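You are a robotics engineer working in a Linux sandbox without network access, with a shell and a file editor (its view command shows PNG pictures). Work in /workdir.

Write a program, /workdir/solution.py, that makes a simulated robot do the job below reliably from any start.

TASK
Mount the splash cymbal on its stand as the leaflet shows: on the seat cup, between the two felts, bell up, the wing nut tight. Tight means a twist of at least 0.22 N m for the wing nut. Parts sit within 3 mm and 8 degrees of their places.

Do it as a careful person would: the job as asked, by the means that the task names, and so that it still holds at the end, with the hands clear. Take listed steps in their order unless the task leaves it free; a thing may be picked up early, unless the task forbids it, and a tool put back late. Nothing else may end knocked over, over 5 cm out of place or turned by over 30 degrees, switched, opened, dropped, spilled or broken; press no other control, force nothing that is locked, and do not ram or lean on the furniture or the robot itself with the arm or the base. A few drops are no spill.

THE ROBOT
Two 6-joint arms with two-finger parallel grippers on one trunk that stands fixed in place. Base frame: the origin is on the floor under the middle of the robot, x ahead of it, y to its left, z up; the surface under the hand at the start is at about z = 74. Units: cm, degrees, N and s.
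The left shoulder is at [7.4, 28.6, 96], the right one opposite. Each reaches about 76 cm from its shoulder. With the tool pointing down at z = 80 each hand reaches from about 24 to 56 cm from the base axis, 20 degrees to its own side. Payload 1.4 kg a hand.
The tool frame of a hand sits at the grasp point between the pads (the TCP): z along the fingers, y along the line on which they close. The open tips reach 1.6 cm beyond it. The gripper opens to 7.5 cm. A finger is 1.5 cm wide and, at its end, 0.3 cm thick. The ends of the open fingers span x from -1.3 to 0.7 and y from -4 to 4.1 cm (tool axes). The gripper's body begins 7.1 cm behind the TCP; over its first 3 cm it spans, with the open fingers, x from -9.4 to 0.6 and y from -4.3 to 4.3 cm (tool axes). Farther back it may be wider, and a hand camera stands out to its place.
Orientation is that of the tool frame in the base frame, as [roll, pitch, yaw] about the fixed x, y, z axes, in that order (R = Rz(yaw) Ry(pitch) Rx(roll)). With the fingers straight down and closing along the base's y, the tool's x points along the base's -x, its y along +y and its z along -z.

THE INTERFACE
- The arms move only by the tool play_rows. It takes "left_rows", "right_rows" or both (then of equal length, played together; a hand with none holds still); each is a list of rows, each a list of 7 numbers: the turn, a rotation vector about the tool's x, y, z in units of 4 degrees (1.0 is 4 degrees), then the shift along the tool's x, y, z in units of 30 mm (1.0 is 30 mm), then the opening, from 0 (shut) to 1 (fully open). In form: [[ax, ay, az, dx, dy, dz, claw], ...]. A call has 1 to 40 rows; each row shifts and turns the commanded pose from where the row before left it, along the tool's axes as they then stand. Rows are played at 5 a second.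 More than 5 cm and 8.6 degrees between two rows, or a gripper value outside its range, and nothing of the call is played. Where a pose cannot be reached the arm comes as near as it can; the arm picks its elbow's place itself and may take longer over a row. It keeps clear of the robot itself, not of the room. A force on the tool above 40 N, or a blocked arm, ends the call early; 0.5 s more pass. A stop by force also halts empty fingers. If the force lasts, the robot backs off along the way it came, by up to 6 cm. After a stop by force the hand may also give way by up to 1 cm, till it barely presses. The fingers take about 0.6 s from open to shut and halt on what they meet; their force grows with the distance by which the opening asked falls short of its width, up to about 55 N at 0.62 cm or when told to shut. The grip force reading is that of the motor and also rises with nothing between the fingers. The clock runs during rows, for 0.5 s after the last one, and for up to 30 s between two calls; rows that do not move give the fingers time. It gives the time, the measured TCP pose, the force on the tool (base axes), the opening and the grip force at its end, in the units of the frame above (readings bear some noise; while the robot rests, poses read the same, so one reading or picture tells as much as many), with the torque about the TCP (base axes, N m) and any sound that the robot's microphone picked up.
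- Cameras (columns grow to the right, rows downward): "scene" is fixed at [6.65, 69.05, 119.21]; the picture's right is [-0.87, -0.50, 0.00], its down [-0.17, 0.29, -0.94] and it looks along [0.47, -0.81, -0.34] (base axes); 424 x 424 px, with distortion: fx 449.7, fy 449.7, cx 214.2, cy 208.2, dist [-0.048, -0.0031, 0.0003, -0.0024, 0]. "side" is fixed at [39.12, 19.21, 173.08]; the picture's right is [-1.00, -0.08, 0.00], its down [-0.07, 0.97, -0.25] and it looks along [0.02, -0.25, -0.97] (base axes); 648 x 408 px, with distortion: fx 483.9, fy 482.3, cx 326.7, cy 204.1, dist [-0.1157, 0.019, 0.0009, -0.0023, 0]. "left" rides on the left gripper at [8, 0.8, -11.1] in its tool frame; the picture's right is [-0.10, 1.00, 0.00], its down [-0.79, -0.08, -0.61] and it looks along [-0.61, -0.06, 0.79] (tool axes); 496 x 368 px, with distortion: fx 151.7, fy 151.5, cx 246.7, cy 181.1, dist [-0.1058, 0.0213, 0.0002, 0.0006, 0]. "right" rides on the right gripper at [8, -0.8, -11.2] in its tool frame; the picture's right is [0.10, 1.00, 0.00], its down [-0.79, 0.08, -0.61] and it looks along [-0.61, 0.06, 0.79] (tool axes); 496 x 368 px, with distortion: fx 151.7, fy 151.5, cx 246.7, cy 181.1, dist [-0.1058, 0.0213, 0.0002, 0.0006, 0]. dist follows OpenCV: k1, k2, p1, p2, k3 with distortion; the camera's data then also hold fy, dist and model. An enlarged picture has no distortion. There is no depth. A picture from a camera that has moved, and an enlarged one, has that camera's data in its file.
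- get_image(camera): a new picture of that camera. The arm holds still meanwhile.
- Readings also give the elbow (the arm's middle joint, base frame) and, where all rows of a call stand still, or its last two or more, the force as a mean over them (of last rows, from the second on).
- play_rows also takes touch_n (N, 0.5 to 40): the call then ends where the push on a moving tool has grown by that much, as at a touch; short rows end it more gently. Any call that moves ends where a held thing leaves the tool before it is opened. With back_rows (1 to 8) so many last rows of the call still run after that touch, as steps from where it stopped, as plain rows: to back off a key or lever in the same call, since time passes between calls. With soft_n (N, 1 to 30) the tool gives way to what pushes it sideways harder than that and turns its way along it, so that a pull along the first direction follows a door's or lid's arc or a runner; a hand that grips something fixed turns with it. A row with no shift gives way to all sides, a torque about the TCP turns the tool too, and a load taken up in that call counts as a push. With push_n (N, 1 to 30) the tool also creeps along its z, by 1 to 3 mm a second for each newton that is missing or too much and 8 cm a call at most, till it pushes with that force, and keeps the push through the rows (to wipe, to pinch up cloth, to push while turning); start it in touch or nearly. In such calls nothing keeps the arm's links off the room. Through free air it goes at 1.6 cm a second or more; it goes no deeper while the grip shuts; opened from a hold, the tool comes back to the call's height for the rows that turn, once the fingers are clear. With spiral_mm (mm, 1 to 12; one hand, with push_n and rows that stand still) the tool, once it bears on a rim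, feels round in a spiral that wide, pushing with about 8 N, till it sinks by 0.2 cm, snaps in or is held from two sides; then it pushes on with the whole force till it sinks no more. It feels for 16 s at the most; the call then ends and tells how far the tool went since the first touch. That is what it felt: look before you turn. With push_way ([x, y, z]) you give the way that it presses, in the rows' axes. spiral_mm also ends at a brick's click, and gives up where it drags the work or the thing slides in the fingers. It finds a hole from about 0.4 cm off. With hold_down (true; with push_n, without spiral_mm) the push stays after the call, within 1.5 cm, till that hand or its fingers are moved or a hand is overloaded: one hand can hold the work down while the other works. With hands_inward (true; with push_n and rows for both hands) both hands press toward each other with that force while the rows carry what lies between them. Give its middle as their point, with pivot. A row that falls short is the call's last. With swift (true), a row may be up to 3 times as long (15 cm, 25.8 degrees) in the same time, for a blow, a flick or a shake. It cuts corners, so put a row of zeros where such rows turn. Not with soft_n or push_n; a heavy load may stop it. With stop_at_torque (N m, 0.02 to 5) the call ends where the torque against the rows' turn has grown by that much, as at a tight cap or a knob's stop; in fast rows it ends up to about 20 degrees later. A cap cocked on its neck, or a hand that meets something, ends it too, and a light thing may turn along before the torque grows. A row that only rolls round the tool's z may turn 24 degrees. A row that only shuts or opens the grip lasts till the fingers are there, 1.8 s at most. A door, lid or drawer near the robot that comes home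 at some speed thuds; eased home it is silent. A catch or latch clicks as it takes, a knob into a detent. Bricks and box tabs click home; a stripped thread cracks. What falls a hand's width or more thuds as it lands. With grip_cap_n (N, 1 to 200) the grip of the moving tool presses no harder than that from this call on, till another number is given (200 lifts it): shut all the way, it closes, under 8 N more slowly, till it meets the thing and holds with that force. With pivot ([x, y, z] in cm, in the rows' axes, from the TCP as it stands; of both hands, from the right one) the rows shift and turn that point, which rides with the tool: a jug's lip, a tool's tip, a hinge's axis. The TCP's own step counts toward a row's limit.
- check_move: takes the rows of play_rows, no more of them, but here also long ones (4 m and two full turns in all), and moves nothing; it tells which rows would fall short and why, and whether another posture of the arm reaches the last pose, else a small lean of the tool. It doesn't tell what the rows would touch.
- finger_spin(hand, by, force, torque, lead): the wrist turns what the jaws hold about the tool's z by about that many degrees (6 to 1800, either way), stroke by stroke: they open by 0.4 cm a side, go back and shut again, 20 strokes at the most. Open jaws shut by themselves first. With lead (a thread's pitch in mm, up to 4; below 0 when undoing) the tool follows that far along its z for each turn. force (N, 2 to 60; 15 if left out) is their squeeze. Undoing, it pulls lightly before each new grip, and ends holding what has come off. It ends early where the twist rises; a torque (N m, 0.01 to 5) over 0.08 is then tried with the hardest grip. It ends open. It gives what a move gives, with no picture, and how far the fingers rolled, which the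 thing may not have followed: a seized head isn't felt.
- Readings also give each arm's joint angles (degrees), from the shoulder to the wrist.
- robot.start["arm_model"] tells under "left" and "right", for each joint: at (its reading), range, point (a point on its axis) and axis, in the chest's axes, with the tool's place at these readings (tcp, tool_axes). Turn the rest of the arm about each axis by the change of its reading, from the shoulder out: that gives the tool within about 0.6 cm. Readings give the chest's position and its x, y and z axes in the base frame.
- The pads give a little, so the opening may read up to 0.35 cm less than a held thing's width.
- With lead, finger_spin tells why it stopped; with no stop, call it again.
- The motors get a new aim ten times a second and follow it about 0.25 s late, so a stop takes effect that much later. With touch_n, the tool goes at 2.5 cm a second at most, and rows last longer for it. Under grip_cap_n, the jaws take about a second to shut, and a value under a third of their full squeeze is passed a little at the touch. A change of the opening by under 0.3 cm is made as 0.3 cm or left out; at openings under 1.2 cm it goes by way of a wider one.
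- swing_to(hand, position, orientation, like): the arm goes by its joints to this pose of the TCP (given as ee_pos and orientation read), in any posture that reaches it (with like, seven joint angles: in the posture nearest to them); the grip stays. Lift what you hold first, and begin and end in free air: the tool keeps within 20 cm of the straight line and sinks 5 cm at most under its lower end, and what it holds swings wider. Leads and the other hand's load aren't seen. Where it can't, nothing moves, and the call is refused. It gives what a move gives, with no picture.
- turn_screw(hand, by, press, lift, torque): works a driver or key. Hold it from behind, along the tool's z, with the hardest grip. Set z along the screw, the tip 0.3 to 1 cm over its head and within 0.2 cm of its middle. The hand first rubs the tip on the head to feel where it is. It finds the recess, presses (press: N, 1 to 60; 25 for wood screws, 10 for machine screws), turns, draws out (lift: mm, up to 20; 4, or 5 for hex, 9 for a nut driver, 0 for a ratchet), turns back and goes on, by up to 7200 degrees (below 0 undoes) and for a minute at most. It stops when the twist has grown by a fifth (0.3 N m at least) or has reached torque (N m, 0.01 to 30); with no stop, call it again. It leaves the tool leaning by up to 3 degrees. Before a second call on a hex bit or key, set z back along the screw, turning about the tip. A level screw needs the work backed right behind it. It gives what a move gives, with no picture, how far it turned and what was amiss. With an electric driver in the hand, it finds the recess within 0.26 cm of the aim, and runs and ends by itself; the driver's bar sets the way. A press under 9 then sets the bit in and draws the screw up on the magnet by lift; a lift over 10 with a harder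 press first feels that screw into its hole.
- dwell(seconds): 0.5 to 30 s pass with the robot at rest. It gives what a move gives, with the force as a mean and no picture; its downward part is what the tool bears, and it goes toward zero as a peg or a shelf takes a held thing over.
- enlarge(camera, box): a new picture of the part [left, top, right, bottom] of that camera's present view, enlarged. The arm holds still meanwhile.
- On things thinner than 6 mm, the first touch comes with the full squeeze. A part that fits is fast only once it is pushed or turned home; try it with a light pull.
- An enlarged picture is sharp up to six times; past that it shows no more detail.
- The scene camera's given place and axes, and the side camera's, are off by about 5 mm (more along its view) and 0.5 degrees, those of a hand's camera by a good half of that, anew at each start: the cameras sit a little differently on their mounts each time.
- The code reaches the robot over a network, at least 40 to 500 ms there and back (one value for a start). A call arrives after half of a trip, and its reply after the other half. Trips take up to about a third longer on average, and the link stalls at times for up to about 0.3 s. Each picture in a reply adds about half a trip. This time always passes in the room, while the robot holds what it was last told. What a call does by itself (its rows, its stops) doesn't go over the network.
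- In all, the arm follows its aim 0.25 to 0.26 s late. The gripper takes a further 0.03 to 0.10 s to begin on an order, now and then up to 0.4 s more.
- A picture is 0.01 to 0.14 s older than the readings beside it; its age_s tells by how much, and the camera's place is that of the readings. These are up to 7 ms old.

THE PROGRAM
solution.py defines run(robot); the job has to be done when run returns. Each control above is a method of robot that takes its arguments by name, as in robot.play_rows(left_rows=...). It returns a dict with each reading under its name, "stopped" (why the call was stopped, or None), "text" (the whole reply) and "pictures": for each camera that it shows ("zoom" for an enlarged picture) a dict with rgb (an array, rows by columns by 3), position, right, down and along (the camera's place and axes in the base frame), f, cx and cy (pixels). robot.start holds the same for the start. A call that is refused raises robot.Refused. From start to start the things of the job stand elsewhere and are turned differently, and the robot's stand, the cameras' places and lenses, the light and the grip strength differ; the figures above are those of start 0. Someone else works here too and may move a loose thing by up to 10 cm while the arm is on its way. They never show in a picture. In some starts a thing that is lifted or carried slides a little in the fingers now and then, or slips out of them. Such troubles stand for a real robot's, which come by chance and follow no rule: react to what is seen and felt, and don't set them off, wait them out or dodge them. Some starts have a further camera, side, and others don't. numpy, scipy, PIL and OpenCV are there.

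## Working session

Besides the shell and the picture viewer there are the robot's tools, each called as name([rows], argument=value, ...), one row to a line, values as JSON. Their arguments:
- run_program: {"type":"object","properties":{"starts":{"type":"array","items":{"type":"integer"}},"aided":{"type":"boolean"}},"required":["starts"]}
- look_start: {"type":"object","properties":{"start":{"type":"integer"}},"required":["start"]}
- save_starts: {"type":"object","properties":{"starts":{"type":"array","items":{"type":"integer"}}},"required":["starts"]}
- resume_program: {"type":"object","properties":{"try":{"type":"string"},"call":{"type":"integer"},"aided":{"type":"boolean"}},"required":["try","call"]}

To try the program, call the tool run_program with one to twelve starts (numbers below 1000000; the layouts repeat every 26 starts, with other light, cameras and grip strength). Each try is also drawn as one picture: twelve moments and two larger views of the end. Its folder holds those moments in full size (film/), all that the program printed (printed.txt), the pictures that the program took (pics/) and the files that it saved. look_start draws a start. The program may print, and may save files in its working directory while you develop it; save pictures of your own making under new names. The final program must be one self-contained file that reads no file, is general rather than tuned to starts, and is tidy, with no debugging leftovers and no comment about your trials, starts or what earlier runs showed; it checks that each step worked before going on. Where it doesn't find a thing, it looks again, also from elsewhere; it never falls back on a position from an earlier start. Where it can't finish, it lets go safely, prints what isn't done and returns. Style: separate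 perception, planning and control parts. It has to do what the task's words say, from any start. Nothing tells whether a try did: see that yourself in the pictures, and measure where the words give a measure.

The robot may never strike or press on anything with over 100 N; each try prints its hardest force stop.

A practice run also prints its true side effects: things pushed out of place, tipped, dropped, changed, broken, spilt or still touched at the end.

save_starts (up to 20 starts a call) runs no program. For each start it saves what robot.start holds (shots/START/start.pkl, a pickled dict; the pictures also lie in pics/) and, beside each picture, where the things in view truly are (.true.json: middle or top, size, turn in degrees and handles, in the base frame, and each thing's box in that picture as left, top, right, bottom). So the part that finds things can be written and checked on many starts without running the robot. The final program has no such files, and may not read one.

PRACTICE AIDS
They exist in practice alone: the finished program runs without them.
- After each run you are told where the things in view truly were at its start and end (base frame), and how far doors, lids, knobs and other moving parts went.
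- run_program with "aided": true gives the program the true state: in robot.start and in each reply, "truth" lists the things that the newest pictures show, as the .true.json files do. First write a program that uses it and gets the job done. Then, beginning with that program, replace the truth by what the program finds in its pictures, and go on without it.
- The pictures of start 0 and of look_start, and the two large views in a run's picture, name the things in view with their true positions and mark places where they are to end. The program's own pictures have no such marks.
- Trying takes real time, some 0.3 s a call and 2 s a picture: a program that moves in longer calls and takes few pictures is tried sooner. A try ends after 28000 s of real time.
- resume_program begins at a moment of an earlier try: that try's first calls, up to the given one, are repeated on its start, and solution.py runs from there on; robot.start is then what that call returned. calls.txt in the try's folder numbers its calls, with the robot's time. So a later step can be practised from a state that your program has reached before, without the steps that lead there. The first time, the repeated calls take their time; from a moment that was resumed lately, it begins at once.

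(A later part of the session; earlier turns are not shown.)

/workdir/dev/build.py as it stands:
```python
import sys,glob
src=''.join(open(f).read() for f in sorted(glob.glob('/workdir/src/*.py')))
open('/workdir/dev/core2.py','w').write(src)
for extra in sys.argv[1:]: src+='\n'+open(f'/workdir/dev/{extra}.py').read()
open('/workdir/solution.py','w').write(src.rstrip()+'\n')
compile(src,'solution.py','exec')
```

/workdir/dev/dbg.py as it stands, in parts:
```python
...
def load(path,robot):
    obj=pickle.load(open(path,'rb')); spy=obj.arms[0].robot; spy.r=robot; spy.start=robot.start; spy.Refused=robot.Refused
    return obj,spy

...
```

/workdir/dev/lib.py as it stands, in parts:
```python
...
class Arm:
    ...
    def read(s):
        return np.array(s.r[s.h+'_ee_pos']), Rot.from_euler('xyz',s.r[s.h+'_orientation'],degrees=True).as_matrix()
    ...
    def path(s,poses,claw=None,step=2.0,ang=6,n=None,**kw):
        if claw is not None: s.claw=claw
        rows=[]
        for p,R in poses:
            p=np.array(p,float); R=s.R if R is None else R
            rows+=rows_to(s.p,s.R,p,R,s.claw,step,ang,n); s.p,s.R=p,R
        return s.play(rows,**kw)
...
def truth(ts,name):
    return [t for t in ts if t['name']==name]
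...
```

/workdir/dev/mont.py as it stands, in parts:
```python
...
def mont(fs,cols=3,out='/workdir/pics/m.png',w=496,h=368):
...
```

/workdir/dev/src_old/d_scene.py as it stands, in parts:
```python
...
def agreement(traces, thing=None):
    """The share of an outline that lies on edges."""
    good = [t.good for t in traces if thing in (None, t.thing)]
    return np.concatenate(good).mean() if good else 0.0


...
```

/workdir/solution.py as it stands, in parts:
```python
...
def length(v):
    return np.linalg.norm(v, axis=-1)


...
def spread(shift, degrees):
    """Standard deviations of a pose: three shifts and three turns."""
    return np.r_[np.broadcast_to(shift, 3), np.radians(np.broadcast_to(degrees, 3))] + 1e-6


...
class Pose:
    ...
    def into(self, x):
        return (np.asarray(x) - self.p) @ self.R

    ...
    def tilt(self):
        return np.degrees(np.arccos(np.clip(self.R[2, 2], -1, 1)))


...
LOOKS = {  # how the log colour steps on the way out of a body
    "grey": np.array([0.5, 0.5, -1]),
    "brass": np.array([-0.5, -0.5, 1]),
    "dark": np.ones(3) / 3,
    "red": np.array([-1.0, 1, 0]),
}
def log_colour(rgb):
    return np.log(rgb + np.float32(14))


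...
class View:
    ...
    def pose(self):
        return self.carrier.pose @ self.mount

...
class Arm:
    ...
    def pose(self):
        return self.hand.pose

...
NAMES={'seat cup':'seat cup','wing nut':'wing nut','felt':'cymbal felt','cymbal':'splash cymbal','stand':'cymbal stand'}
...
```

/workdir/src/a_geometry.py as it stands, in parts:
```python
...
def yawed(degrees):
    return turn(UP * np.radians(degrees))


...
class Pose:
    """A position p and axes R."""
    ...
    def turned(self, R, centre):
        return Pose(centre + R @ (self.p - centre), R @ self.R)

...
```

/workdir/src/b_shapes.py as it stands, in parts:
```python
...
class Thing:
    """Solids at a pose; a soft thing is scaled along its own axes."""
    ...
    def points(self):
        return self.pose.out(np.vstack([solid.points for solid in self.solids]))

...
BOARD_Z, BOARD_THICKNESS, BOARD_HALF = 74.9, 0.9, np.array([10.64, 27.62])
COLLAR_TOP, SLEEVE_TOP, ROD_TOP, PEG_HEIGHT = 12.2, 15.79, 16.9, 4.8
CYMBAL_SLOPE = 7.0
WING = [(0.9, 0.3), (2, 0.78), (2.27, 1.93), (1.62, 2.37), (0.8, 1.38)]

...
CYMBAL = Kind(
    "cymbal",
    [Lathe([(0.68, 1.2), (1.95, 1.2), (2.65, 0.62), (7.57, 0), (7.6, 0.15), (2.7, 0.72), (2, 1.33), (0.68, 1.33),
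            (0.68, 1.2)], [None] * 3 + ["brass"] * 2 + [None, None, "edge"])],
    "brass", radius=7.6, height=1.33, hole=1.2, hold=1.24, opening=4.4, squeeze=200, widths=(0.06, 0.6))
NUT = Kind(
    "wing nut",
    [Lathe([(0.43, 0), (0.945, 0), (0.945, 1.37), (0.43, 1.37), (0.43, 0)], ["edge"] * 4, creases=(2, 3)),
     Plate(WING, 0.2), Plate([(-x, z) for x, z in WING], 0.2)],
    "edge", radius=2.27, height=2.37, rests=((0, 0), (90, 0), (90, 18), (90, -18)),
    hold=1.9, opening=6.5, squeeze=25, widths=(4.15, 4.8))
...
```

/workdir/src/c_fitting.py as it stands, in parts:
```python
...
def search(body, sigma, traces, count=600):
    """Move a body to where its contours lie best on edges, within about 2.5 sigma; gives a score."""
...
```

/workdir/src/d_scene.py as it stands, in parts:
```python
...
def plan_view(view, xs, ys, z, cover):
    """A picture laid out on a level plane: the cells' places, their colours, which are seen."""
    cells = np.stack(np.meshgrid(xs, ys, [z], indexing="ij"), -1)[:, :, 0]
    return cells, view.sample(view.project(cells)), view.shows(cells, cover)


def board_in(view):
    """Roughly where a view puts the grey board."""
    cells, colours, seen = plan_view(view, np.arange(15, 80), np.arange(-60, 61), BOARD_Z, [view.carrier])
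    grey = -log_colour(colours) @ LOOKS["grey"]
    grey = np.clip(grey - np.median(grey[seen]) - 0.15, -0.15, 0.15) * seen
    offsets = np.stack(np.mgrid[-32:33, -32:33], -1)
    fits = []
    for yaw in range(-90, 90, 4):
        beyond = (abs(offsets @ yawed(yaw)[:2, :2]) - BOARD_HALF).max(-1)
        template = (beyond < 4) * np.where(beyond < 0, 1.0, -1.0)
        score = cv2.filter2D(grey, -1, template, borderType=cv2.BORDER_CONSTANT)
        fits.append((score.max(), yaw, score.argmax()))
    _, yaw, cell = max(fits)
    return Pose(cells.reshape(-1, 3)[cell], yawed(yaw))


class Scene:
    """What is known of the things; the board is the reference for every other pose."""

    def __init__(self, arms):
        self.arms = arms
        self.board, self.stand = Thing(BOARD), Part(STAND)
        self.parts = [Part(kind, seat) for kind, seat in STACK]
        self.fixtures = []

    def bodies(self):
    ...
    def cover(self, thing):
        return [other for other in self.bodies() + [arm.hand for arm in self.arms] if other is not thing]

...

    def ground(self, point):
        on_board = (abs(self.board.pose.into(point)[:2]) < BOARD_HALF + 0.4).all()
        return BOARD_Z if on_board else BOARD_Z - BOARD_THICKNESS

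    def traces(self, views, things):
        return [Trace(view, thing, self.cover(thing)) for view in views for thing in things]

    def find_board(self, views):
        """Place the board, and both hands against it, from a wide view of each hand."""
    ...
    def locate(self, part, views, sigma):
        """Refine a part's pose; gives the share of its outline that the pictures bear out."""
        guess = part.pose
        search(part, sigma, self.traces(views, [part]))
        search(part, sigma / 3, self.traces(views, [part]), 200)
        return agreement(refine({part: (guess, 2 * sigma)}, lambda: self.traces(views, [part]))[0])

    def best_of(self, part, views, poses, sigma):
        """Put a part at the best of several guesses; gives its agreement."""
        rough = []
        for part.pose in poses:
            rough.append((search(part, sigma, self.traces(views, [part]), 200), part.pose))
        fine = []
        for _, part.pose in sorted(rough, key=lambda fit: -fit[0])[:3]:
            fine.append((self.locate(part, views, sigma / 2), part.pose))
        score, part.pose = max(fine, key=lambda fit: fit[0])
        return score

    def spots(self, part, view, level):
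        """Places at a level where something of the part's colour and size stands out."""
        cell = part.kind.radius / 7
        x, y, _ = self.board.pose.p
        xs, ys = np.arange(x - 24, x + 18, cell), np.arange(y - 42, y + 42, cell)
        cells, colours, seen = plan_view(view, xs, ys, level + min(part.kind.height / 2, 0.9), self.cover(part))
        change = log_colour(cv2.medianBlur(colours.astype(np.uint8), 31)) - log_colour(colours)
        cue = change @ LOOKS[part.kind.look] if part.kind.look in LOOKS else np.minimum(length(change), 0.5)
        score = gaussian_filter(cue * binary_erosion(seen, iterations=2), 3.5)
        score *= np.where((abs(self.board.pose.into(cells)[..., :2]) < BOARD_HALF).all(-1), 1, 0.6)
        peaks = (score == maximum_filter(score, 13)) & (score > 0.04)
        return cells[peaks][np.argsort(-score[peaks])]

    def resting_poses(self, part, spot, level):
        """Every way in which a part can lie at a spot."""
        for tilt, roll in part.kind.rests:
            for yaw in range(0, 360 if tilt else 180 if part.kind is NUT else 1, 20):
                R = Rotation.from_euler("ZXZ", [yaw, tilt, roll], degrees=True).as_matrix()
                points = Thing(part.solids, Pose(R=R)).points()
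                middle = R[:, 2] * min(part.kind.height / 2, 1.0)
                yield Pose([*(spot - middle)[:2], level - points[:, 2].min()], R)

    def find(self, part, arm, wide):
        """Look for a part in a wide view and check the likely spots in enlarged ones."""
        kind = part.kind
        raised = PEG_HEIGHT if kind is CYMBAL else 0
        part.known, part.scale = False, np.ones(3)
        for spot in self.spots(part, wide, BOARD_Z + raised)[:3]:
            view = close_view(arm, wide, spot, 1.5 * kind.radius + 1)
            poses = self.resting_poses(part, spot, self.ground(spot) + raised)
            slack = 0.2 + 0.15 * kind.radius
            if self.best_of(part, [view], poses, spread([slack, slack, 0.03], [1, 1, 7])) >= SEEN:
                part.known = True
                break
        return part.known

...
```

View /workdir/pics/m.png

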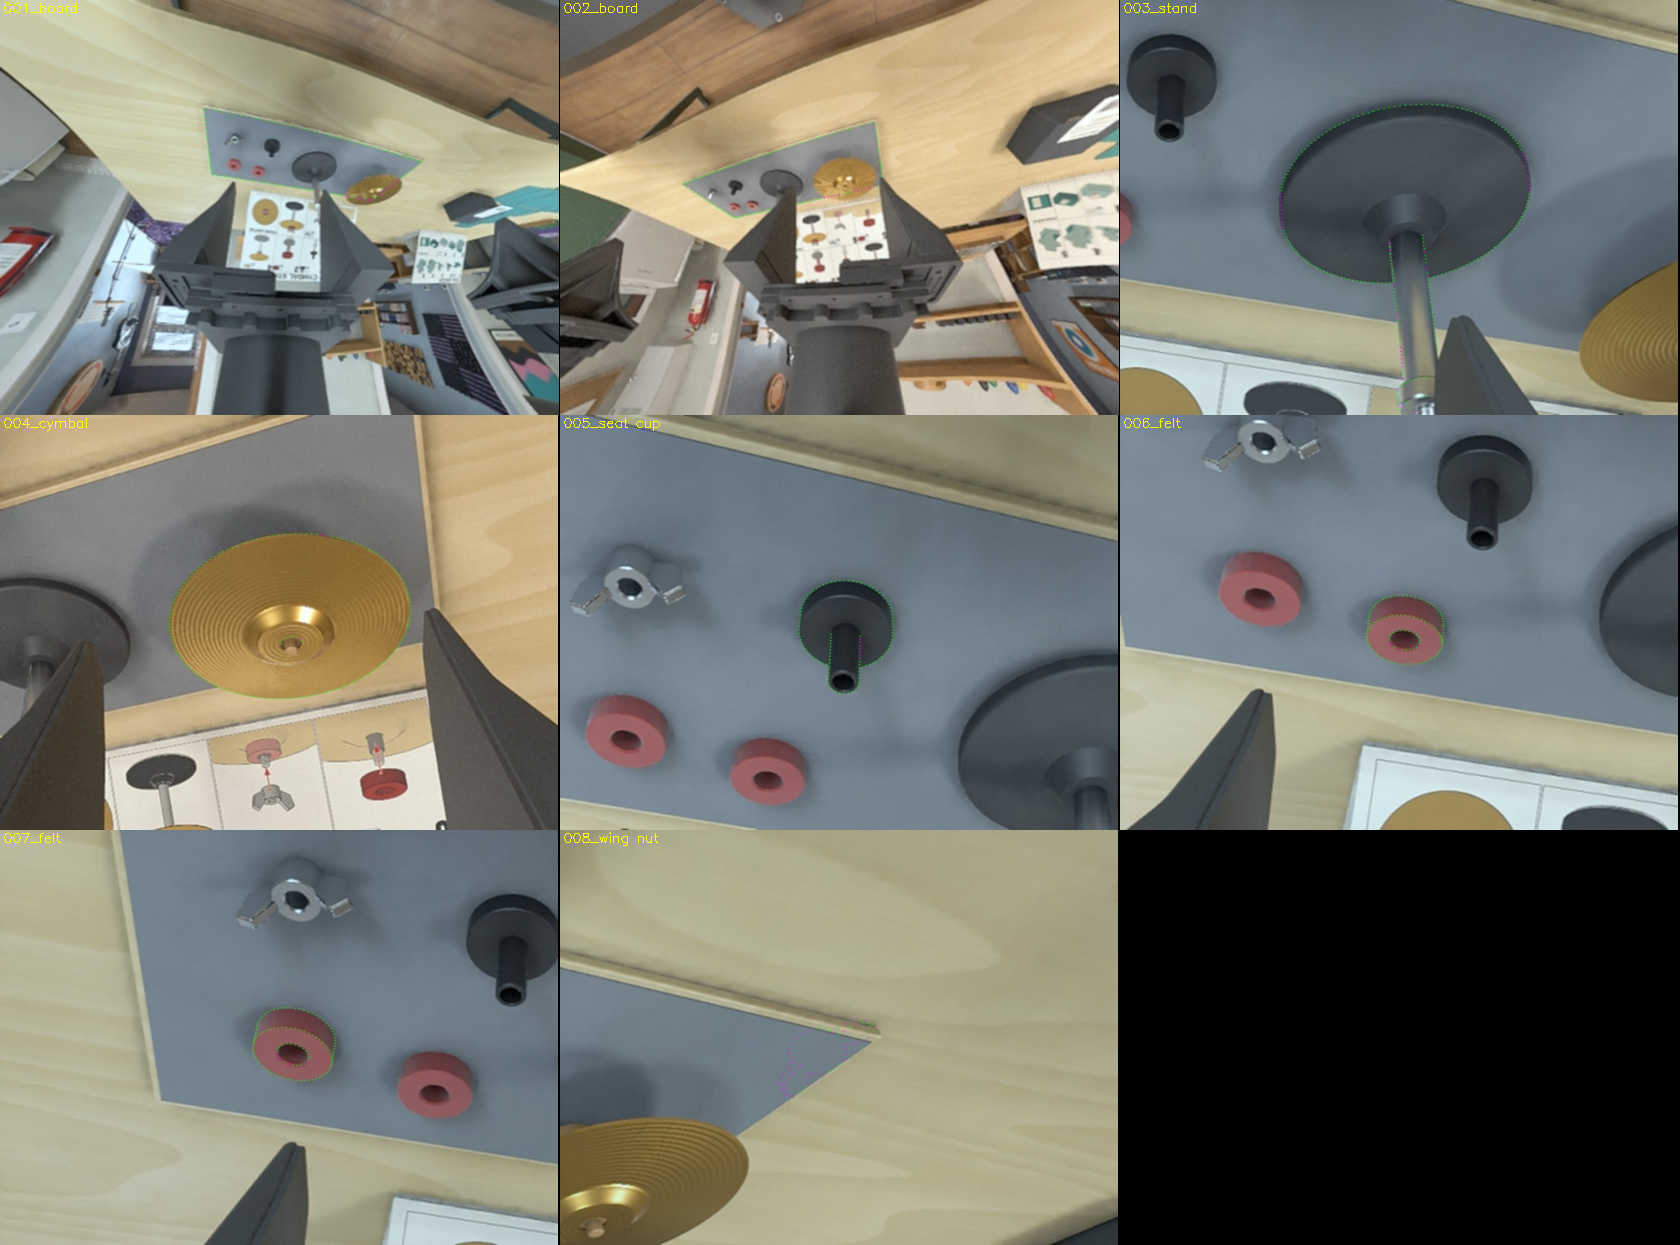

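```bash
cd /workdir; grep -h '!!' runs/*/printed.txt | sed 's/^ *!! [0-9]* //' | sed 's/[0-9.]\+/N/g' | sort | uniq -c | sort -rn | head -20 | cut -c1-420; grep -h 'k[0-9]* ag' runs/016*/printed.txt | cut -c1-200 | head -30; grep -h '^#' runs/018*/printed.txt | cut -c1-230; ls runs/006_start0/pics | head -20
```

```text
     80 None ['stops so far: N, the hardest at N N']
      7 None ['left hand out of reach, approached as far as the arm can: row N (row N: the arm would meet the other arm; short by N cm and N degrees)']
      3 stopped in row N (right hand): the held thing left the tool; the commanded pose is now the measured one ['stopped in row N (right hand): the held thing left the tool; the commanded pose is now the measured one']
      2 stopped in row N (right hand): the force on the tool passed its limit at N N (the readings are from after the stop); the commanded pose is now the measured one ['stops so far: N, the hardest at N N', 'stopped in row N (right hand): the force on the tool passed its limit at N N (the readings are from after the stop); the commanded pose is now the measured one']
      2    !! None ['right hand out of reach, approached as far as the arm can: row N (row N: the arm would meet the other arm; short by N cm and N degrees)']
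      1 N:N N:N N:N N:N N:N N:N N:N N:N N:N    !! N None ['stops so far: N, the hardest at N N']
#268 k0 ag 0.72 nut [-0.03  0.13 16.67] yaw -99 dy -88 az 85->-4 w 1.78 T 0.02 [-0.06, 0.06, 0.02] F [-2.2, 0.0, 0.5] [-1.2, -1.6, 0.2] None
#275 k1 ag 0.74 nut [-0.03  0.11 16.64] yaw 170 dy -91 az 85->-4 w 4.46 T 0.07 [0.26, -0.15, 0.07] F [-1.0, -1.1, 0.4] [-3.5, -4.2, 0.2] None
#282 k2 ag 0.70 nut [-0.03 -0.01 16.65] yaw 81 dy -88 az 85->-4 w 1.78 T 0.0 [-0.03, 0.01, 0.04] F [-1.7, -0.9, 0.4] [-2.7, -1.1, 0.1] None
#289 k3 ag 0.72 nut [-0.03  0.02 16.61] yaw -10 dy -91 az 85->-3 w 4.46 T -0.02 [0.03, 0.01, 0.07] F [0.3, 0.1, 0.2] [-1.0, -1.0, 0.1] None
#295 k4 ag 0.70 nut [-0.03  0.12 16.54] yaw -98 dy -88 az 85->-4 w 1.8 T -0.01 [0.07, -0.03, 0.06] F [-0.9, -0.1, 0.3] [-0.2, -1.4, 0.0] None
#302 k5 ag 0.70 nut [-0.03  0.06 16.53] yaw 171 dy -91 az 85->-5 w 4.46 T -0.03 [0.21, -0.12, 0.04] F [-2.1, 0.5, 0.6] [-3.4, -3.6, 0.5] None
#309 k6 ag 0.74 nut [-0.05  0.07 16.48] yaw 82 dy -89 az 85->-5 w 1.8 T -0.01 [0.08, 0.03, 0.04] F [-0.3, -0.5, -0.1] [1.1, -1.9, -0.1] None
#316 k7 ag 0.74 nut [-0.05  0.01 16.48] yaw -4 dy -86 az 85->-4 w 4.46 T -0.01 [0.07, -0.03, 0.04] F [-1.6, -1.0, -0.1] [-2.1, -2.5, 0.1] None
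#323 k8 ag 0.71 nut [-0.05  0.07 16.42] yaw -97 dy -93 az 85->-5 w 1.8 T -0.02 [0.07, -0.05, 0.04] F [-1.4, -0.4, 0.4] [-0.9, -1.1, 0.4] None
#329 k9 ag 0.76 nut [-0.    0.02 16.42] yaw 172 dy -91 az 85->-5 w 4.46 T 0.0 [0.11, 0.02, 0.08] F [-0.6, -0.6, 0.5] [1.0, -0.1, -1.2] None
#336 k10 ag 0.73 nut [-0.04  0.07 16.35] yaw 83 dy -89 az 85->-4 w 1.8 T 0.02 [0.01, 0.08, 0.08] F [-2.4, 0.0, 0.0] [-1.1, -2.0, -0.2] None
#344 k11 ag 0.73 nut [-0.02  0.01 16.37] yaw -5 dy -87 az 85->-5 w 4.46 T 0.0 [-0.01, 0.0, 0.04] F [1.7, 1.2, 0.0] [-2.4, -1.7, 0.8] None
#352 k12 ag 0.71 nut [-0.02  0.04 16.31] yaw -97 dy -92 az 85->-5 w 1.78 T 0.01 [0.12, -0.03, 0.05] F [0.0, 0.1, 0.6] [-2.1, -1.9, -0.1] None
#358 k13 ag 0.72 nut [-0.02 -0.01 16.32] yaw 176 dy -87 az 85->-4 w 4.46 T -0.01 [0.01, -0.05, 0.09] F [-2.2, -1.2, 0.1] [-1.8, -1.6, 0.0] None
#364 k14 ag 0.74 nut [-0.03  0.07 16.24] yaw 84 dy -92 az 85->-4 w 1.8 T -0.01 [-0.01, 0.01, 0.1] F [-1.8, -0.9, -0.5] [0.6, -1.0, 0.1] None
#371 k15 ag 0.73 nut [-0.02 -0.05 16.25] yaw -2 dy -86 az 85->-3 w 4.46 T -0.06 [0.07, -0.02, 0.05] F [-0.8, -0.3, 1.3] [-1.6, -1.5, -0.5] None
#378 k16 ag 0.71 nut [-0.01  0.06 16.17] yaw -97 dy -95 az 85->-3 w 1.8 T 0.03 [0.01, 0.03, 0.04] F [-2.9, 0.0, 0.0] [-1.4, -1.4, 0.2] None
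#385 k17 ag 0.73 nut [-0.01 -0.05 16.2 ] yaw 177 dy -85 az 85->-4 w 4.46 T -0.03 [-0.01, 0.1, 0.05] F [1.1, 0.4, 0.2] [-3.2, -1.5, 0.3] None
#391 k18 ag 0.68 nut [ 0.01  0.02 16.13] yaw 83 dy -94 az 85->-4 w 1.78 T 0.01 [0.07, 0.02, 0.06] F [0.2, -0.6, -0.3] [-2.9, -1.4, -0.5] None
#398 k19 ag 0.72 nut [-0.03 -0.08 16.17] yaw -5 dy -87 az 85->-5 w 4.49 T -0.02 [0.0, 0.01, 0.08] F [0.8, 1.8, 0.2] [-1.2, -1.9, -0.4] None
#405 k20 ag 0.66 nut [-0.    0.02 16.06] yaw -97 dy -92 az 85->-4 w 1.8 T 0.0 [-0.03, 0.06, 0.05] F [-1.0, -1.0, 0.7] [-0.7, -1.6, -0.2] None
#411 k21 ag 0.74 nut [-0.02 -0.06 16.07] yaw 178 dy -85 az 85->-4 w 4.46 T -0.02 [0.08, -0.03, 0.02] F [-3.1, 0.1, 0.2] [0.1, -0.1, 0.1] None
#418 k22 ag 0.71 nut [ 0.01  0.03 15.99] yaw 84 dy -94 az 85->-4 w 1.8 T 0.04 [-0.1, 0.12, 0.07] F [-0.3, -1.1, 1.1] [-0.7, -0.8, 0.1] None
#424 k23 ag 0.70 nut [-0.01 -0.04 16.03] yaw -7 dy -88 az 85->-2 w 4.46 T -0.01 [-0.08, 0.05, 0.34] F [-1.2, 0.4, -0.7] [-1.8, -2.7, 0.2] None
#432 k24 ag 0.72 nut [-0.31  0.04 15.95] yaw -90 dy -83 az 85->-4 w 1.8 T 0.01 [-0.06, 0.18, 0.44] F [-0.2, 0.0, 0.2] [-0.3, -1.6, -0.3] None
#439 k25 ag 0.58 nut [-0.87  0.23 15.95] yaw -164 dy -74 az 89->4 w 2.69 T -0.16 [-0.02, 0.08, 0.31] F [-3.3, -2.4, -1.0] [-2.9, -3.2, 1.1] None
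#447 k26 ag 0.36 nut [-1.91  0.91 15.95] yaw 113 dy -6 az 92->84 w 4.22 T -0.02 [0.07, -0.38, -0.18] F [-1.1, -1.7, 0.6] [-0.5, 0.2, 0.4] stopped in row 2 (right hand): the held thing left the tool; t
#455 k27 ag 0.26 nut [-2.51  0.49 16.06] yaw 101 dy -27 az 88->61 w 2.69 T -0.12 [0.01, 0.12, 0.05] F [-1.1, -0.1, 0.4] [2.3, -0.4, 0.8] stopped in row 5 (right hand): the held thing left the tool; th
#463 k28 ag 0.20 nut [-1.85  0.65 16.66] yaw 64 dy -73 az 85->25 w 1.66 T -0.01 [0.02, -0.01, 0.02] F [-0.8, 0.2, 0.4] [0.4, 0.1, 0.0] stopped in row 12 (right hand): the held thing left the tool; the
#471 k29 ag 0.17 nut [-1.74  0.91 17.15] yaw 8 dy -85 az 89->-3 w 0.0 T 0.02 [0.01, -0.01, 0.0] F [2.1, 0.5, 1.0] [-1.7, -2.9, -0.6] None
#419 k22 ag 0.71 nut [ 0.    0.02 16.  ] yaw 85 dy -93 az 85->-5 w 1.8 T 0.02 [0.06, 0.02, 0.07] F [1.1, 0.5, 0.2] [-1.4, -1.6, -0.3] None
#427 az 85 d [-0.03 -0.19 -0.29] T [0.05, -0.15, 0.0] F [-1.9, -0.8, 14.4] w 4.46 [45.2, -3.0, 91.9] yaw-5.0 tilt0 | [45.2, -3.0, 83.3] yaw-90.0 tilt0
#429 az 78 d [-0.08 -0.11 -0.25] T [0.04, -0.22, 0.06] F [-0.8, 0.3, 12.2] w 4.46 [45.2, -3.0, 91.9] yaw-12.0 tilt0 | [45.2, -3.0, 83.3] yaw-90.0 tilt0
#431 az 71 d [-0.13 -0.01 -0.25] T [0.07, -0.08, 0.13] F [0.9, 0.6, 13.3] w 4.46 [45.2, -3.0, 91.9] yaw-20.0 tilt0 | [45.2, -3.0, 83.3] yaw-90.0 tilt0
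#433 az 63 d [-0.14  0.02 -0.27] T [0.04, -0.2, 0.18] F [0.9, 0.9, 12.9] w 4.46 [45.2, -3.0, 91.9] yaw-28.0 tilt0 | [45.2, -3.0, 83.3] yaw-90.0 tilt0
#435 az 56 d [-0.15  0.04 -0.28] T [0.06, -0.18, 0.27] F [1.3, 0.1, 13.4] w 4.46 [45.2, -3.0, 91.9] yaw-35.0 tilt0 | [45.2, -3.0, 83.3] yaw-90.0 tilt0
#437 az 48 d [-0.17  0.03 -0.27] T [-0.02, -0.19, 0.39] F [0.1, -0.1, 12.5] w 4.46 [45.2, -3.0, 91.9] yaw-42.0 tilt0 | [45.2, -3.0, 83.3] yaw-90.0 tilt0
#439 az 40 d [-0.17  0.03 -0.28] T [0.03, -0.13, 0.47] F [0.6, -0.6, 11.8] w 4.46 [45.2, -3.0, 91.9] yaw-50.0 tilt0 | [45.2, -3.0, 83.3] yaw-91.0 tilt0
#441 az 33 d [-0.21  0.08 -0.34] T [0.13, -0.11, 0.59] F [-2.0, -1.7, 13.3] w 4.46 [45.2, -3.0, 91.9] yaw-57.0 tilt0 | [45.2, -3.0, 83.3] yaw-91.0 tilt0
#443 az 26 d [-0.28  0.08 -0.32] T [0.06, -0.09, 0.68] F [-1.8, -2.0, 13.0] w 4.46 [45.1, -3.0, 91.9] yaw-64.0 tilt0 | [45.1, -3.0, 83.3] yaw-92.0 tilt0
#445 az 17 d [-0.35  0.13 -0.3 ] T [-0.04, -0.06, 0.65] F [-1.5, -1.6, 13.2] w 4.46 [45.0, -2.8, 91.9] yaw-71.0 tilt0 | [45.0, -2.8, 83.3] yaw-97.0 tilt0
#447 az 8 d [-0.3   0.09 -0.36] T [-0.06, -0.05, 0.74] F [-0.7, -2.0, 13.4] w 4.44 [45.0, -2.8, 91.9] yaw-77.0 tilt0 | [45.0, -2.8, 83.3] yaw-100.0 tilt0
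#449 az -0 d [-0.2   0.19 -0.35] T [-0.21, -0.02, 0.72] F [0.5, 0.3, 12.8] w 4.44 [45.0, -2.7, 91.9] yaw-84.0 tilt0 | [45.0, -2.7, 83.3] yaw-106.0 tilt0
#451 az -8 d [-0.31  0.23 -0.34] T [-0.23, 0.01, 0.67] F [-0.6, -0.5, 12.8] w 4.44 [44.9, -2.6, 91.9] yaw-92.0 tilt0 | [44.9, -2.6, 83.3] yaw-113.0 tilt0
#453 az -16 d [-0.37  0.31 -0.33] T [-0.3, 0.08, 0.69] F [-1.3, -1.0, 13.2] w 4.44 [44.9, -2.5, 91.9] yaw-100.0 tilt0 | [44.9, -2.5, 83.3] yaw-119.0 tilt0
#455 az -25 d [-0.46  0.55 -0.33] T [-0.33, 0.11, 0.56] F [-1.0, 0.9, 12.6] w 4.44 [44.8, -2.3, 91.9] yaw-108.0 tilt0 | [44.8, -2.3, 83.3] yaw-127.0 tilt0
#457 az -33 d [-0.6   0.73 -0.34] T [-0.51, 0.3, 0.51] F [0.4, 0.1, 13.1] w 4.44 [44.6, -2.1, 91.9] yaw-115.0 tilt0 | [44.6, -2.1, 83.3] yaw-133.0 tilt0
000_left.json
000_left.png
000_right.json
000_right.png
000_scene.json
000_scene.png
000_side.json
000_side.png
002_left.json
002_left.png
003_zoom.json
003_zoom.png
006_right.json
006_right.png
007_zoom.json
007_zoom.png
009_right.json
009_right.png
010_zoom.json
010_zoom.png
```

```bash
cd /workdir; python3 - <<'E'
import pickle,numpy as np
s=pickle.load(open('shots/0/start.pkl','rb'))
print(s.keys())
for side in('left','right'):
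    m=s['arm_model'][side]
    for k in m: print(side,k,np.round(np.array(m[k]),2).tolist() if not isinstance(m[k],str) else m[k])
print(s['text'][:1500])
E
ls shots; grep -h -A12 'nutabove' runs/015*/printed.txt | cut -c1-220 | head -40
```

```text
dict_keys(['stopped', 'text', 'time_s', 'left_ee_pos', 'left_orientation', 'left_wrist_force', 'left_torque', 'left_width', 'left_grasp_force', 'left_joint angles', 'left_elbow', 'right_ee_pos', 'right_orientation', 'right_wrist_force', 'right_torque', 'right_width', 'right_grasp_force', 'right_joint angles', 'right_elbow', 'chest position', 'chest axes', 'pictures', 'arm_model'])
left at [45.12, 18.95, 0.0, 82.77, 77.89, 89.46, 44.82]
left range [[-148.0, 173.0], [-88.0, 118.0], [0.0, 0.0], [2.0, 175.0], [-88.0, 88.0], [2.0, 178.0], [-118.0, 118.0]]
left point [[6.0, 30.0, -4.09], [7.41, 28.58, 0.0], [7.41, 28.58, 0.0], [13.46, 22.51, 24.97], [31.24, 4.64, 25.87], [34.07, 1.81, 18.49], [31.28, 4.57, 14.94]]
left axis [[0.0, 0.0, -1.0], [0.71, 0.71, 0.0], [0.0, 0.0, 0.0], [0.71, 0.71, 0.0], [0.71, 0.71, 0.0], [0.71, -0.71, 0.01], [0.0, 0.01, 1.0]]
0
1
10
11
12
2
3
4
5
6
7
8
9
saved 255 nutabove
[ 28.8   33.48  70.15  56.84  64.9  -45.5 ]Traceback (most recent call last):
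    return bound(*args, **kwds)
numpy._core._exceptions._UFuncOutputCastingError: Cannot cast ufunc 'multiply' output from dtype('float64') to dtype('bool') with casting rule 'same_kind'

During handling of the above exception, another exception occurred:

Traceback (most recent call last):
  File "<stdin>", line 6, in <module>
numpy._core._exceptions._UFuncOutputCastingError: Cannot cast ufunc 'multiply' output from dtype('float64') to dtype('bool') with casting rule 'same_kind'
```

```bash
cd /workdir; python3 - <<'E'
import re
p='src/d_scene.py'; s=open(p).read()
a=s.index('    def spots(self'); b=s.index('    def resting_poses')
s=s[:a]+'''    def spots(self, part, view, rise):
        """Places where something of the part's colour and size stands out, likeliest first."""
        cell = part.kind.radius / 7
        x, y, _ = self.board.pose.p
        xs, ys = np.arange(x - 26, x + LEAFLET_GAP, cell), np.arange(y - 44, y + 44, cell)
        cells, colours, seen = plan_view(view, xs, ys, BOARD_Z, self.cover(part))
        tones, beyond = log_colour(colours), self.beyond_board(cells)
        on_board = beyond < 0
        if part.kind.look in LOOKS:
            board, table = (np.median(tones[seen & region], axis=0) for region in (on_board, ~on_board))
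            cue = np.maximum((np.where(on_board[..., None], board, table) - tones) @ LOOKS[part.kind.look], 0)
            cue -= gaussian_filter(cue, 10)
        else:
            cue = 2 * length(tones - gaussian_filter(tones, (2, 2, 0)))
            seen &= (beyond < -0.3) | (beyond > 1.5)
        score = gaussian_filter(cue * binary_erosion(seen, iterations=3), 3.5) * np.where(on_board, 1, 0.6)
        peaks = (score == maximum_filter(score, 13)) & (score > 0.04)
        rays = view.pose.p - cells[peaks][np.argsort(-score[peaks])]
        self.dbg = colours, seen, score, np.sort(score[peaks])[::-1]
        return view.pose.p - rays + rays * (rise / rays[:, 2:])

'''+s[b:]
s=s.replace('''    def ground(self, point):
        on_board = (abs(self.board.pose.into(point)[:2]) < BOARD_HALF + 0.4).all()
        return BOARD_Z if on_board else BOARD_Z - BOARD_THICKNESS
''','''    def beyond_board(self, x):
        return (abs(self.board.pose.into(x)[..., :2]) - BOARD_HALF).max(-1)

    def ground(self, x):
        return BOARD_Z - BOARD_THICKNESS * (self.beyond_board(x) > 0.4)
''')
s=s.replace("self.spots(part, wide, BOARD_Z + raised)[:3]","self.spots(part, wide, raised + min(kind.height / 2, 0.9))[:3]")
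open(p,'w').write(s)
p='src/b_shapes.py'; s=open(p).read()
s=s.replace("CYMBAL_SLOPE = 7.0\n","LEAFLET_GAP = 16.0  # the leaflet leans back from this far behind the board's middle\n")
open(p,'w').write(s)
E
python3 dev/build.py dbg
cat > dev/t_spots.py <<'E'
import sys,json,glob; sys.path.insert(0,'/workdir/dev'); from mont import mont
exec(open('/workdir/solution.py').read())
ims=[]
for k in (1,8):
    sc=pickle.load(open(f'/workdir/runs/019_start{k}/state_8_survey.pkl','rb')); spy=sc.arms[0].robot
    sc.find_board(sc.vs)
    for p in (sc.stand,sc.parts[2],sc.parts[0],sc.parts[1],sc.parts[3],sc.parts[4]):
        for i,v in enumerate(sc.vs):
            rise=(PEG_HEIGHT if p.kind is CYMBAL else 0)+min(p.kind.height/2,.9)
            sp=sc.spots(p,v,rise); T=np.array([t['centre'] for t in spy.truth[NAMES[p.kind.name]]])
            d=length((sp[:,None]-T)[...,:2]).min(1)
            print(k,p.kind.name,i,d[:5],sc.dbg[3][:5])
            if i==(p.kind is CYMBAL): best=sp[d.argmin()]
            if p.kind is NUT: ims+=[(sc.dbg[0]*(.5+.5*sc.dbg[1][...,None]))[...,::-1].astype(np.uint8),np.dstack([np.clip(sc.dbg[2]*700,0,255).astype(np.uint8)]*3)]
        v=sc.vs[p.kind is CYMBAL]
        print('   ',sc.best_of(p,[sc.z[p.kind is CYMBAL]],sc.resting_poses(p,best,BOARD_Z+(PEG_HEIGHT if p.kind is CYMBAL else 0)),spread([.5,.5,.03],[1,1,7])),p.pose.tilt()); p.known=True
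mont(ims,2,w=560,h=270)
E
python3 dev/t_spots.py
```

```text
1 stand 0 [ 1.03 27.17 14.05 17.09] [0.31 0.24 0.07 0.05]
1 stand 1 [ 1.46 13.85 20.18 23.01] [0.12 0.09 0.09 0.05]
    0.9075144508670521 0.2984214220868829
1 cymbal 0 [ 3.73 36.13] [0.48 0.05]
1 cymbal 1 [2.27] [0.46]
    0.9939759036144579 0.7891292803954731
1 seat cup 0 [ 0.55 10.34  8.08 12.49 21.97] [0.62 0.17 0.15 0.14 0.11]
1 seat cup 1 [ 0.42  8.87 10.59 20.16  7.66] [0.65 0.27 0.22 0.2  0.2 ]
    0.984375 0.4098802162890749
1 felt 0 [0.77 0.88] [0.4  0.39]
1 felt 1 [0.38 0.54] [0.3 0.3]
    1.0 0.3277297740996585
1 felt 0 [0.88] [0.39]
1 felt 1 [0.38] [0.31]
    1.0 0.1557960417342577
1 wing nut 0 [ 0.56 18.58 30.88 46.43 43.  ] [0.37 0.23 0.22 0.19 0.19]
1 wing nut 1 [24.67  2.22 19.6  59.   36.39] [0.41 0.36 0.36 0.24 0.24]
    0.8297872340425532 0.83231526873644
8 stand 0 [27.55  1.8  13.42 15.81] [0.24 0.23 0.18 0.08]
8 stand 1 [ 0.42 13.22 20.88 28.58] [0.27 0.17 0.06 0.04]
    0.9690721649484536 0.8446506411172459
8 cymbal 0 [2.97] [0.46]
8 cymbal 1 [1.26] [0.47]
    0.9939024390243902 1.0094414759074002
8 seat cup 0 [ 0.1   9.06 10.98 29.28 10.07] [0.68 0.23 0.2  0.18 0.13]
8 seat cup 1 [ 0.16  8.08  9.84 31.81 33.11] [0.63 0.24 0.21 0.13 0.12]
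    0.9558823529411765 0.6282741061340736
8 felt 0 [0.79 0.55] [0.46 0.43]
8 felt 1 [0.62 0.62] [0.36 0.33]
    0.9863013698630136 0.5384651203608016
8 felt 0 [0.79] [0.46]
8 felt 1 [0.62] [0.36]
    0.9861111111111112 0.3515240016703719
8 wing nut 0 [ 0.56 20.1  40.   58.1  49.55] [0.39 0.24 0.22 0.19 0.18]
8 wing nut 1 [24.11  0.65 40.8  27.45 20.05] [0.34 0.31 0.27 0.23 0.12]
    0.826530612244898 90.88214658233919
```

View /workdir/pics/m.png

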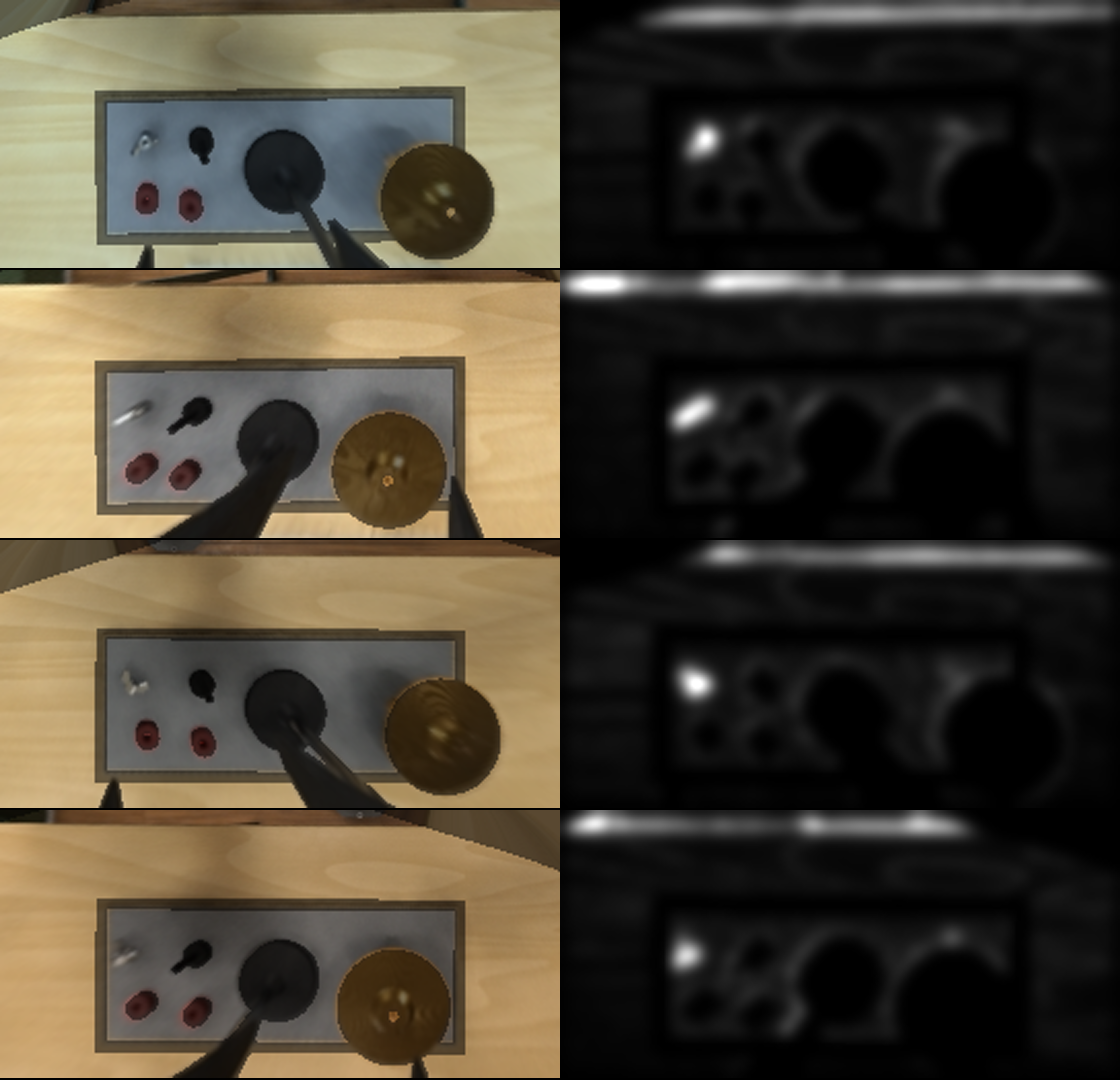

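```bash
cd /workdir; python3 - <<'E'
p='src/d_scene.py'; s=open(p).read()
a=s.index('    def spots(self'); b=s.index('    def resting_poses')
s=s[:a]+'''    def spots(self, part, view, level):
        """Places at a level where something of the part's colour and size stands out, likeliest first."""
        cell = part.kind.radius / 7
        x, y, _ = self.board.pose.p
        xs, ys = np.arange(x - 26, x + LEAFLET_GAP, cell), np.arange(y - 44, y + 44, cell)
        cells, colours, seen = plan_view(view, xs, ys, level, self.cover(part))
        eye, tones = view.pose.p, log_colour(colours)
        beyond = self.beyond_board(eye + (cells - eye) * (eye[2] - BOARD_Z) / (eye[2] - level))
        on_board = beyond < 0
        if part.kind.look in LOOKS:
            board, table = (np.median(tones[seen & region], axis=0) for region in (on_board, ~on_board))
            cue = (np.where(on_board[..., None], board, table) - tones) @ LOOKS[part.kind.look]
        else:
            cue = 2 * length(tones - gaussian_filter(tones, (2, 2, 0)))
            seen &= (beyond < -0.3) | (beyond > 1.5)
        score = blobs(np.clip(cue, 0, 0.6) * binary_erosion(seen, iterations=2), 4.5) * np.where(on_board, 1, 0.7)
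        peaks = (score == maximum_filter(score, 13)) & (score > 0.025)
        self.dbg = colours, seen, 2*score, np.sort(score[peaks])[::-1]
        return cells[peaks][np.argsort(-score[peaks])]

'''+s[b:]
s=s.replace('''def board_in(view):''','''def blobs(image, size):
    """High where an image has a round bright patch, low along lines."""
    a, b, c = (-gaussian_filter(image, size, order) * size ** 2 for order in ((2, 0), (1, 1), (0, 2)))
    return (a + c) / 2 - np.hypot((a - c) / 2, b)


def board_in(view):''')
s=s.replace("self.spots(part, wide, raised + min(kind.height / 2, 0.9))[:3]","self.spots(part, wide, BOARD_Z + raised + min(kind.height / 2, 0.9))[:3]")
open(p,'w').write(s)
E
sed -i 's/sp=sc.spots(p,v,rise)/sp=sc.spots(p,v,BOARD_Z+rise)/' dev/t_spots.py
python3 dev/build.py dbg; python3 dev/t_spots.py
```

```text
1 stand 0 [ 1.93 29.72 24.59 17.53 17.76] [0.17 0.06 0.05 0.05 0.05]
1 stand 1 [ 3.29 18.52 17.39 13.98] [0.09 0.05 0.05 0.04]
    0.9022988505747126 0.31176943463705187
1 cymbal 0 [3.01] [0.2]
1 cymbal 1 [0.67] [0.2]
    0.9940119760479041 0.777099970350861
1 seat cup 0 [ 0.79  7.86 10.32 12.72 29.36] [0.14 0.08 0.07 0.05 0.04]
1 seat cup 1 [ 8.81 10.45  1.14  7.57 35.59] [0.14 0.13 0.12 0.11 0.03]
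    0.8333333333333334 90.21280418604671
1 felt 0 [ 0.71  1.07 31.19] [0.13 0.13 0.03]
1 felt 1 [0.44 0.76] [0.1 0.1]
    1.0 0.29833724019702573
1 felt 0 [ 1.07  2.03 31.19] [0.13 0.03 0.03]
1 felt 1 [0.76 1.97] [0.1  0.03]
    1.0 0.34285006151206243
1 wing nut 0 [ 0.55  7.79 10.12 17.68] [0.1  0.07 0.03 0.03]
1 wing nut 1 [10.94  0.5   6.46 12.17  8.25] [0.08 0.06 0.05 0.05 0.05]
    0.8064516129032258 0.31078390944823675
8 stand 0 [ 2.06 31.99 15.11 17.29] [0.11 0.06 0.06 0.05]
8 stand 1 [ 1.11 15.93 19.38] [0.14 0.05 0.04]
    0.97 0.708815663351727
8 cymbal 0 [2.39] [0.19]
8 cymbal 1 [0.56] [0.2]
    0.9939024390243902 0.9191246273058646
8 seat cup 0 [ 0.51 10.77  8.86 10.29 29.09] [0.11 0.09 0.08 0.07 0.06]
8 seat cup 1 [ 7.9   9.89  0.87 10.61 29.96] [0.13 0.12 0.08 0.04 0.03]
    0.9411764705882353 0.545513304192876
8 felt 0 [0.59 0.61] [0.15 0.14]
8 felt 1 [0.12 0.45] [0.11 0.1 ]
    0.9863013698630136 0.40384834652879437
8 felt 0 [0.61] [0.14]
8 felt 1 [0.12] [0.11]
    0.9859154929577465 0.07866763315280588
8 wing nut 0 [ 0.66  8.98  5.69 20.13 11.65] [0.1  0.08 0.04 0.03 0.03]
8 wing nut 1 [ 0.67 12.8  40.78  7.54 40.71] [0.1  0.07 0.04 0.04 0.04]
    0.8061224489795918 89.99563934353837
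```

```bash
cd /workdir; python3 - <<'E'
p='src/d_scene.py'; s=open(p).read()
s=s.replace("score = blobs(np.clip(cue, 0, 0.6) * binary_erosion(seen, iterations=2), 4.5) * np.where(on_board, 1, 0.7)",
"score = blobs(np.maximum(cue, 0) * binary_erosion(seen, iterations=3), 4.5) * np.where(on_board, 1, 0.7)")
a=s.index('    def best_of(self'); b=s.index('    def spots(self')
s=s[:a]+'''    def best_of(self, part, views, groups, sigma):
        """Put a part at the best of some guesses, the first group being the likeliest; gives its agreement."""
        fine = []
        for poses in groups:
            rough = []
            for part.pose in poses:
                rough.append((search(part, sigma, self.traces(views, [part]), 100 + 600 // len(poses)), part.pose))
            handicap = 0.05 if fine else 0
            for _, part.pose in sorted(rough, key=lambda fit: -fit[0])[:2]:
                fine.append((self.locate(part, views, sigma / 2) - handicap, part.pose))
        score, part.pose = max(fine, key=lambda fit: fit[0])
        return score

'''+s[b:]
a=s.index('    def resting_poses(self'); b=s.index('    def find(self')
s=s[:a]+s[b:]
s=s.replace('''class Scene:
''','''def resting_poses(part, spot, level):
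    """For each way in which a part can rest at a spot, its poses all round."""
    for tilt, roll in part.kind.rests:
        R = Rotation.from_euler("XZ", [tilt, roll], degrees=True).as_matrix()
        lowest = Thing(part.solids, Pose(R=R)).points()[:, 2].min()
        pose = Pose([*(spot - R[:, 2] * min(part.kind.height / 2, 1.0))[:2], level - lowest], R)
        yield [pose.turned(yawed(yaw), spot) for yaw in range(0, 360 if tilt else 180 if part.kind is NUT else 1, 20)]


class Scene:
''')
s=s.replace("poses = self.resting_poses(","poses = resting_poses(")
open(p,'w').write(s)
E
sed -i 's/sc.resting_poses/resting_poses/' dev/t_spots.py
python3 dev/build.py dbg; python3 dev/t_spots.py
```

```text
1 stand 0 [ 1.93 30.82 14.8  18.51 17.53] [0.18 0.08 0.06 0.05 0.05]
1 stand 1 [13.16  3.31 19.28 17.39 20.71] [0.08 0.08 0.05 0.05 0.03]
    0.9028571428571428 0.317131248025559
1 cymbal 0 [3.01] [0.26]
1 cymbal 1 [1.7] [0.24]
    0.9940119760479041 0.7493891493117288
1 seat cup 0 [ 0.51  7.86 10.32 12.72 29.09] [0.24 0.08 0.07 0.05 0.05]
1 seat cup 1 [ 0.87  8.8  10.45  7.57 23.44] [0.22 0.16 0.13 0.11 0.07]
    0.9841269841269841 0.1521829556220272
1 felt 0 [0.96 1.32] [0.15 0.14]
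1 felt 1 [0.76 0.44] [0.1 0.1]
    1.0 0.3890484303998797
1 felt 0 [1.32] [0.14]
1 felt 1 [0.76] [0.1]
    1.0 0.16642311534421658
1 wing nut 0 [0.55 8.11] [0.13 0.1 ]
1 wing nut 1 [10.84  3.06 23.06 12.17 19.56] [0.12 0.07 0.05 0.05 0.04]
    0.8172043010752689 0.6370499626548104
8 stand 0 [ 1.35 13.81 31.33 15.11 18.9 ] [0.1  0.08 0.07 0.06 0.03]
8 stand 1 [ 1.12 12.18 18.64] [0.15 0.09 0.03]
    0.979381443298969 0.8272081267577872
8 cymbal 0 [2.39] [0.24]
8 cymbal 1 [1.63] [0.25]
    1.0 0.9492992649041622
8 seat cup 0 [ 0.25  9.14 10.77 10.29 28.82] [0.28 0.1  0.09 0.07 0.06]
8 seat cup 1 [ 0.93  7.9   9.89 31.59 10.61] [0.19 0.14 0.12 0.08 0.04]
    0.9264705882352942 0.486298690494361
8 felt 0 [0.86 0.84] [0.19 0.18]
8 felt 1 [0.75 0.42] [0.12 0.1 ]
    0.9864864864864865 0.377932124939053
8 felt 0 [0.86] [0.19]
8 felt 1 [0.75] [0.12]
    0.9861111111111112 0.36595212399755733
8 wing nut 0 [ 0.79  9.35 20.26  5.62] [0.15 0.1  0.05 0.03]
8 wing nut 1 [ 0.66 12.78 24.13 27.38 40.78] [0.12 0.1  0.09 0.07 0.05]
    0.7663265306122449 90.67189458060331
```

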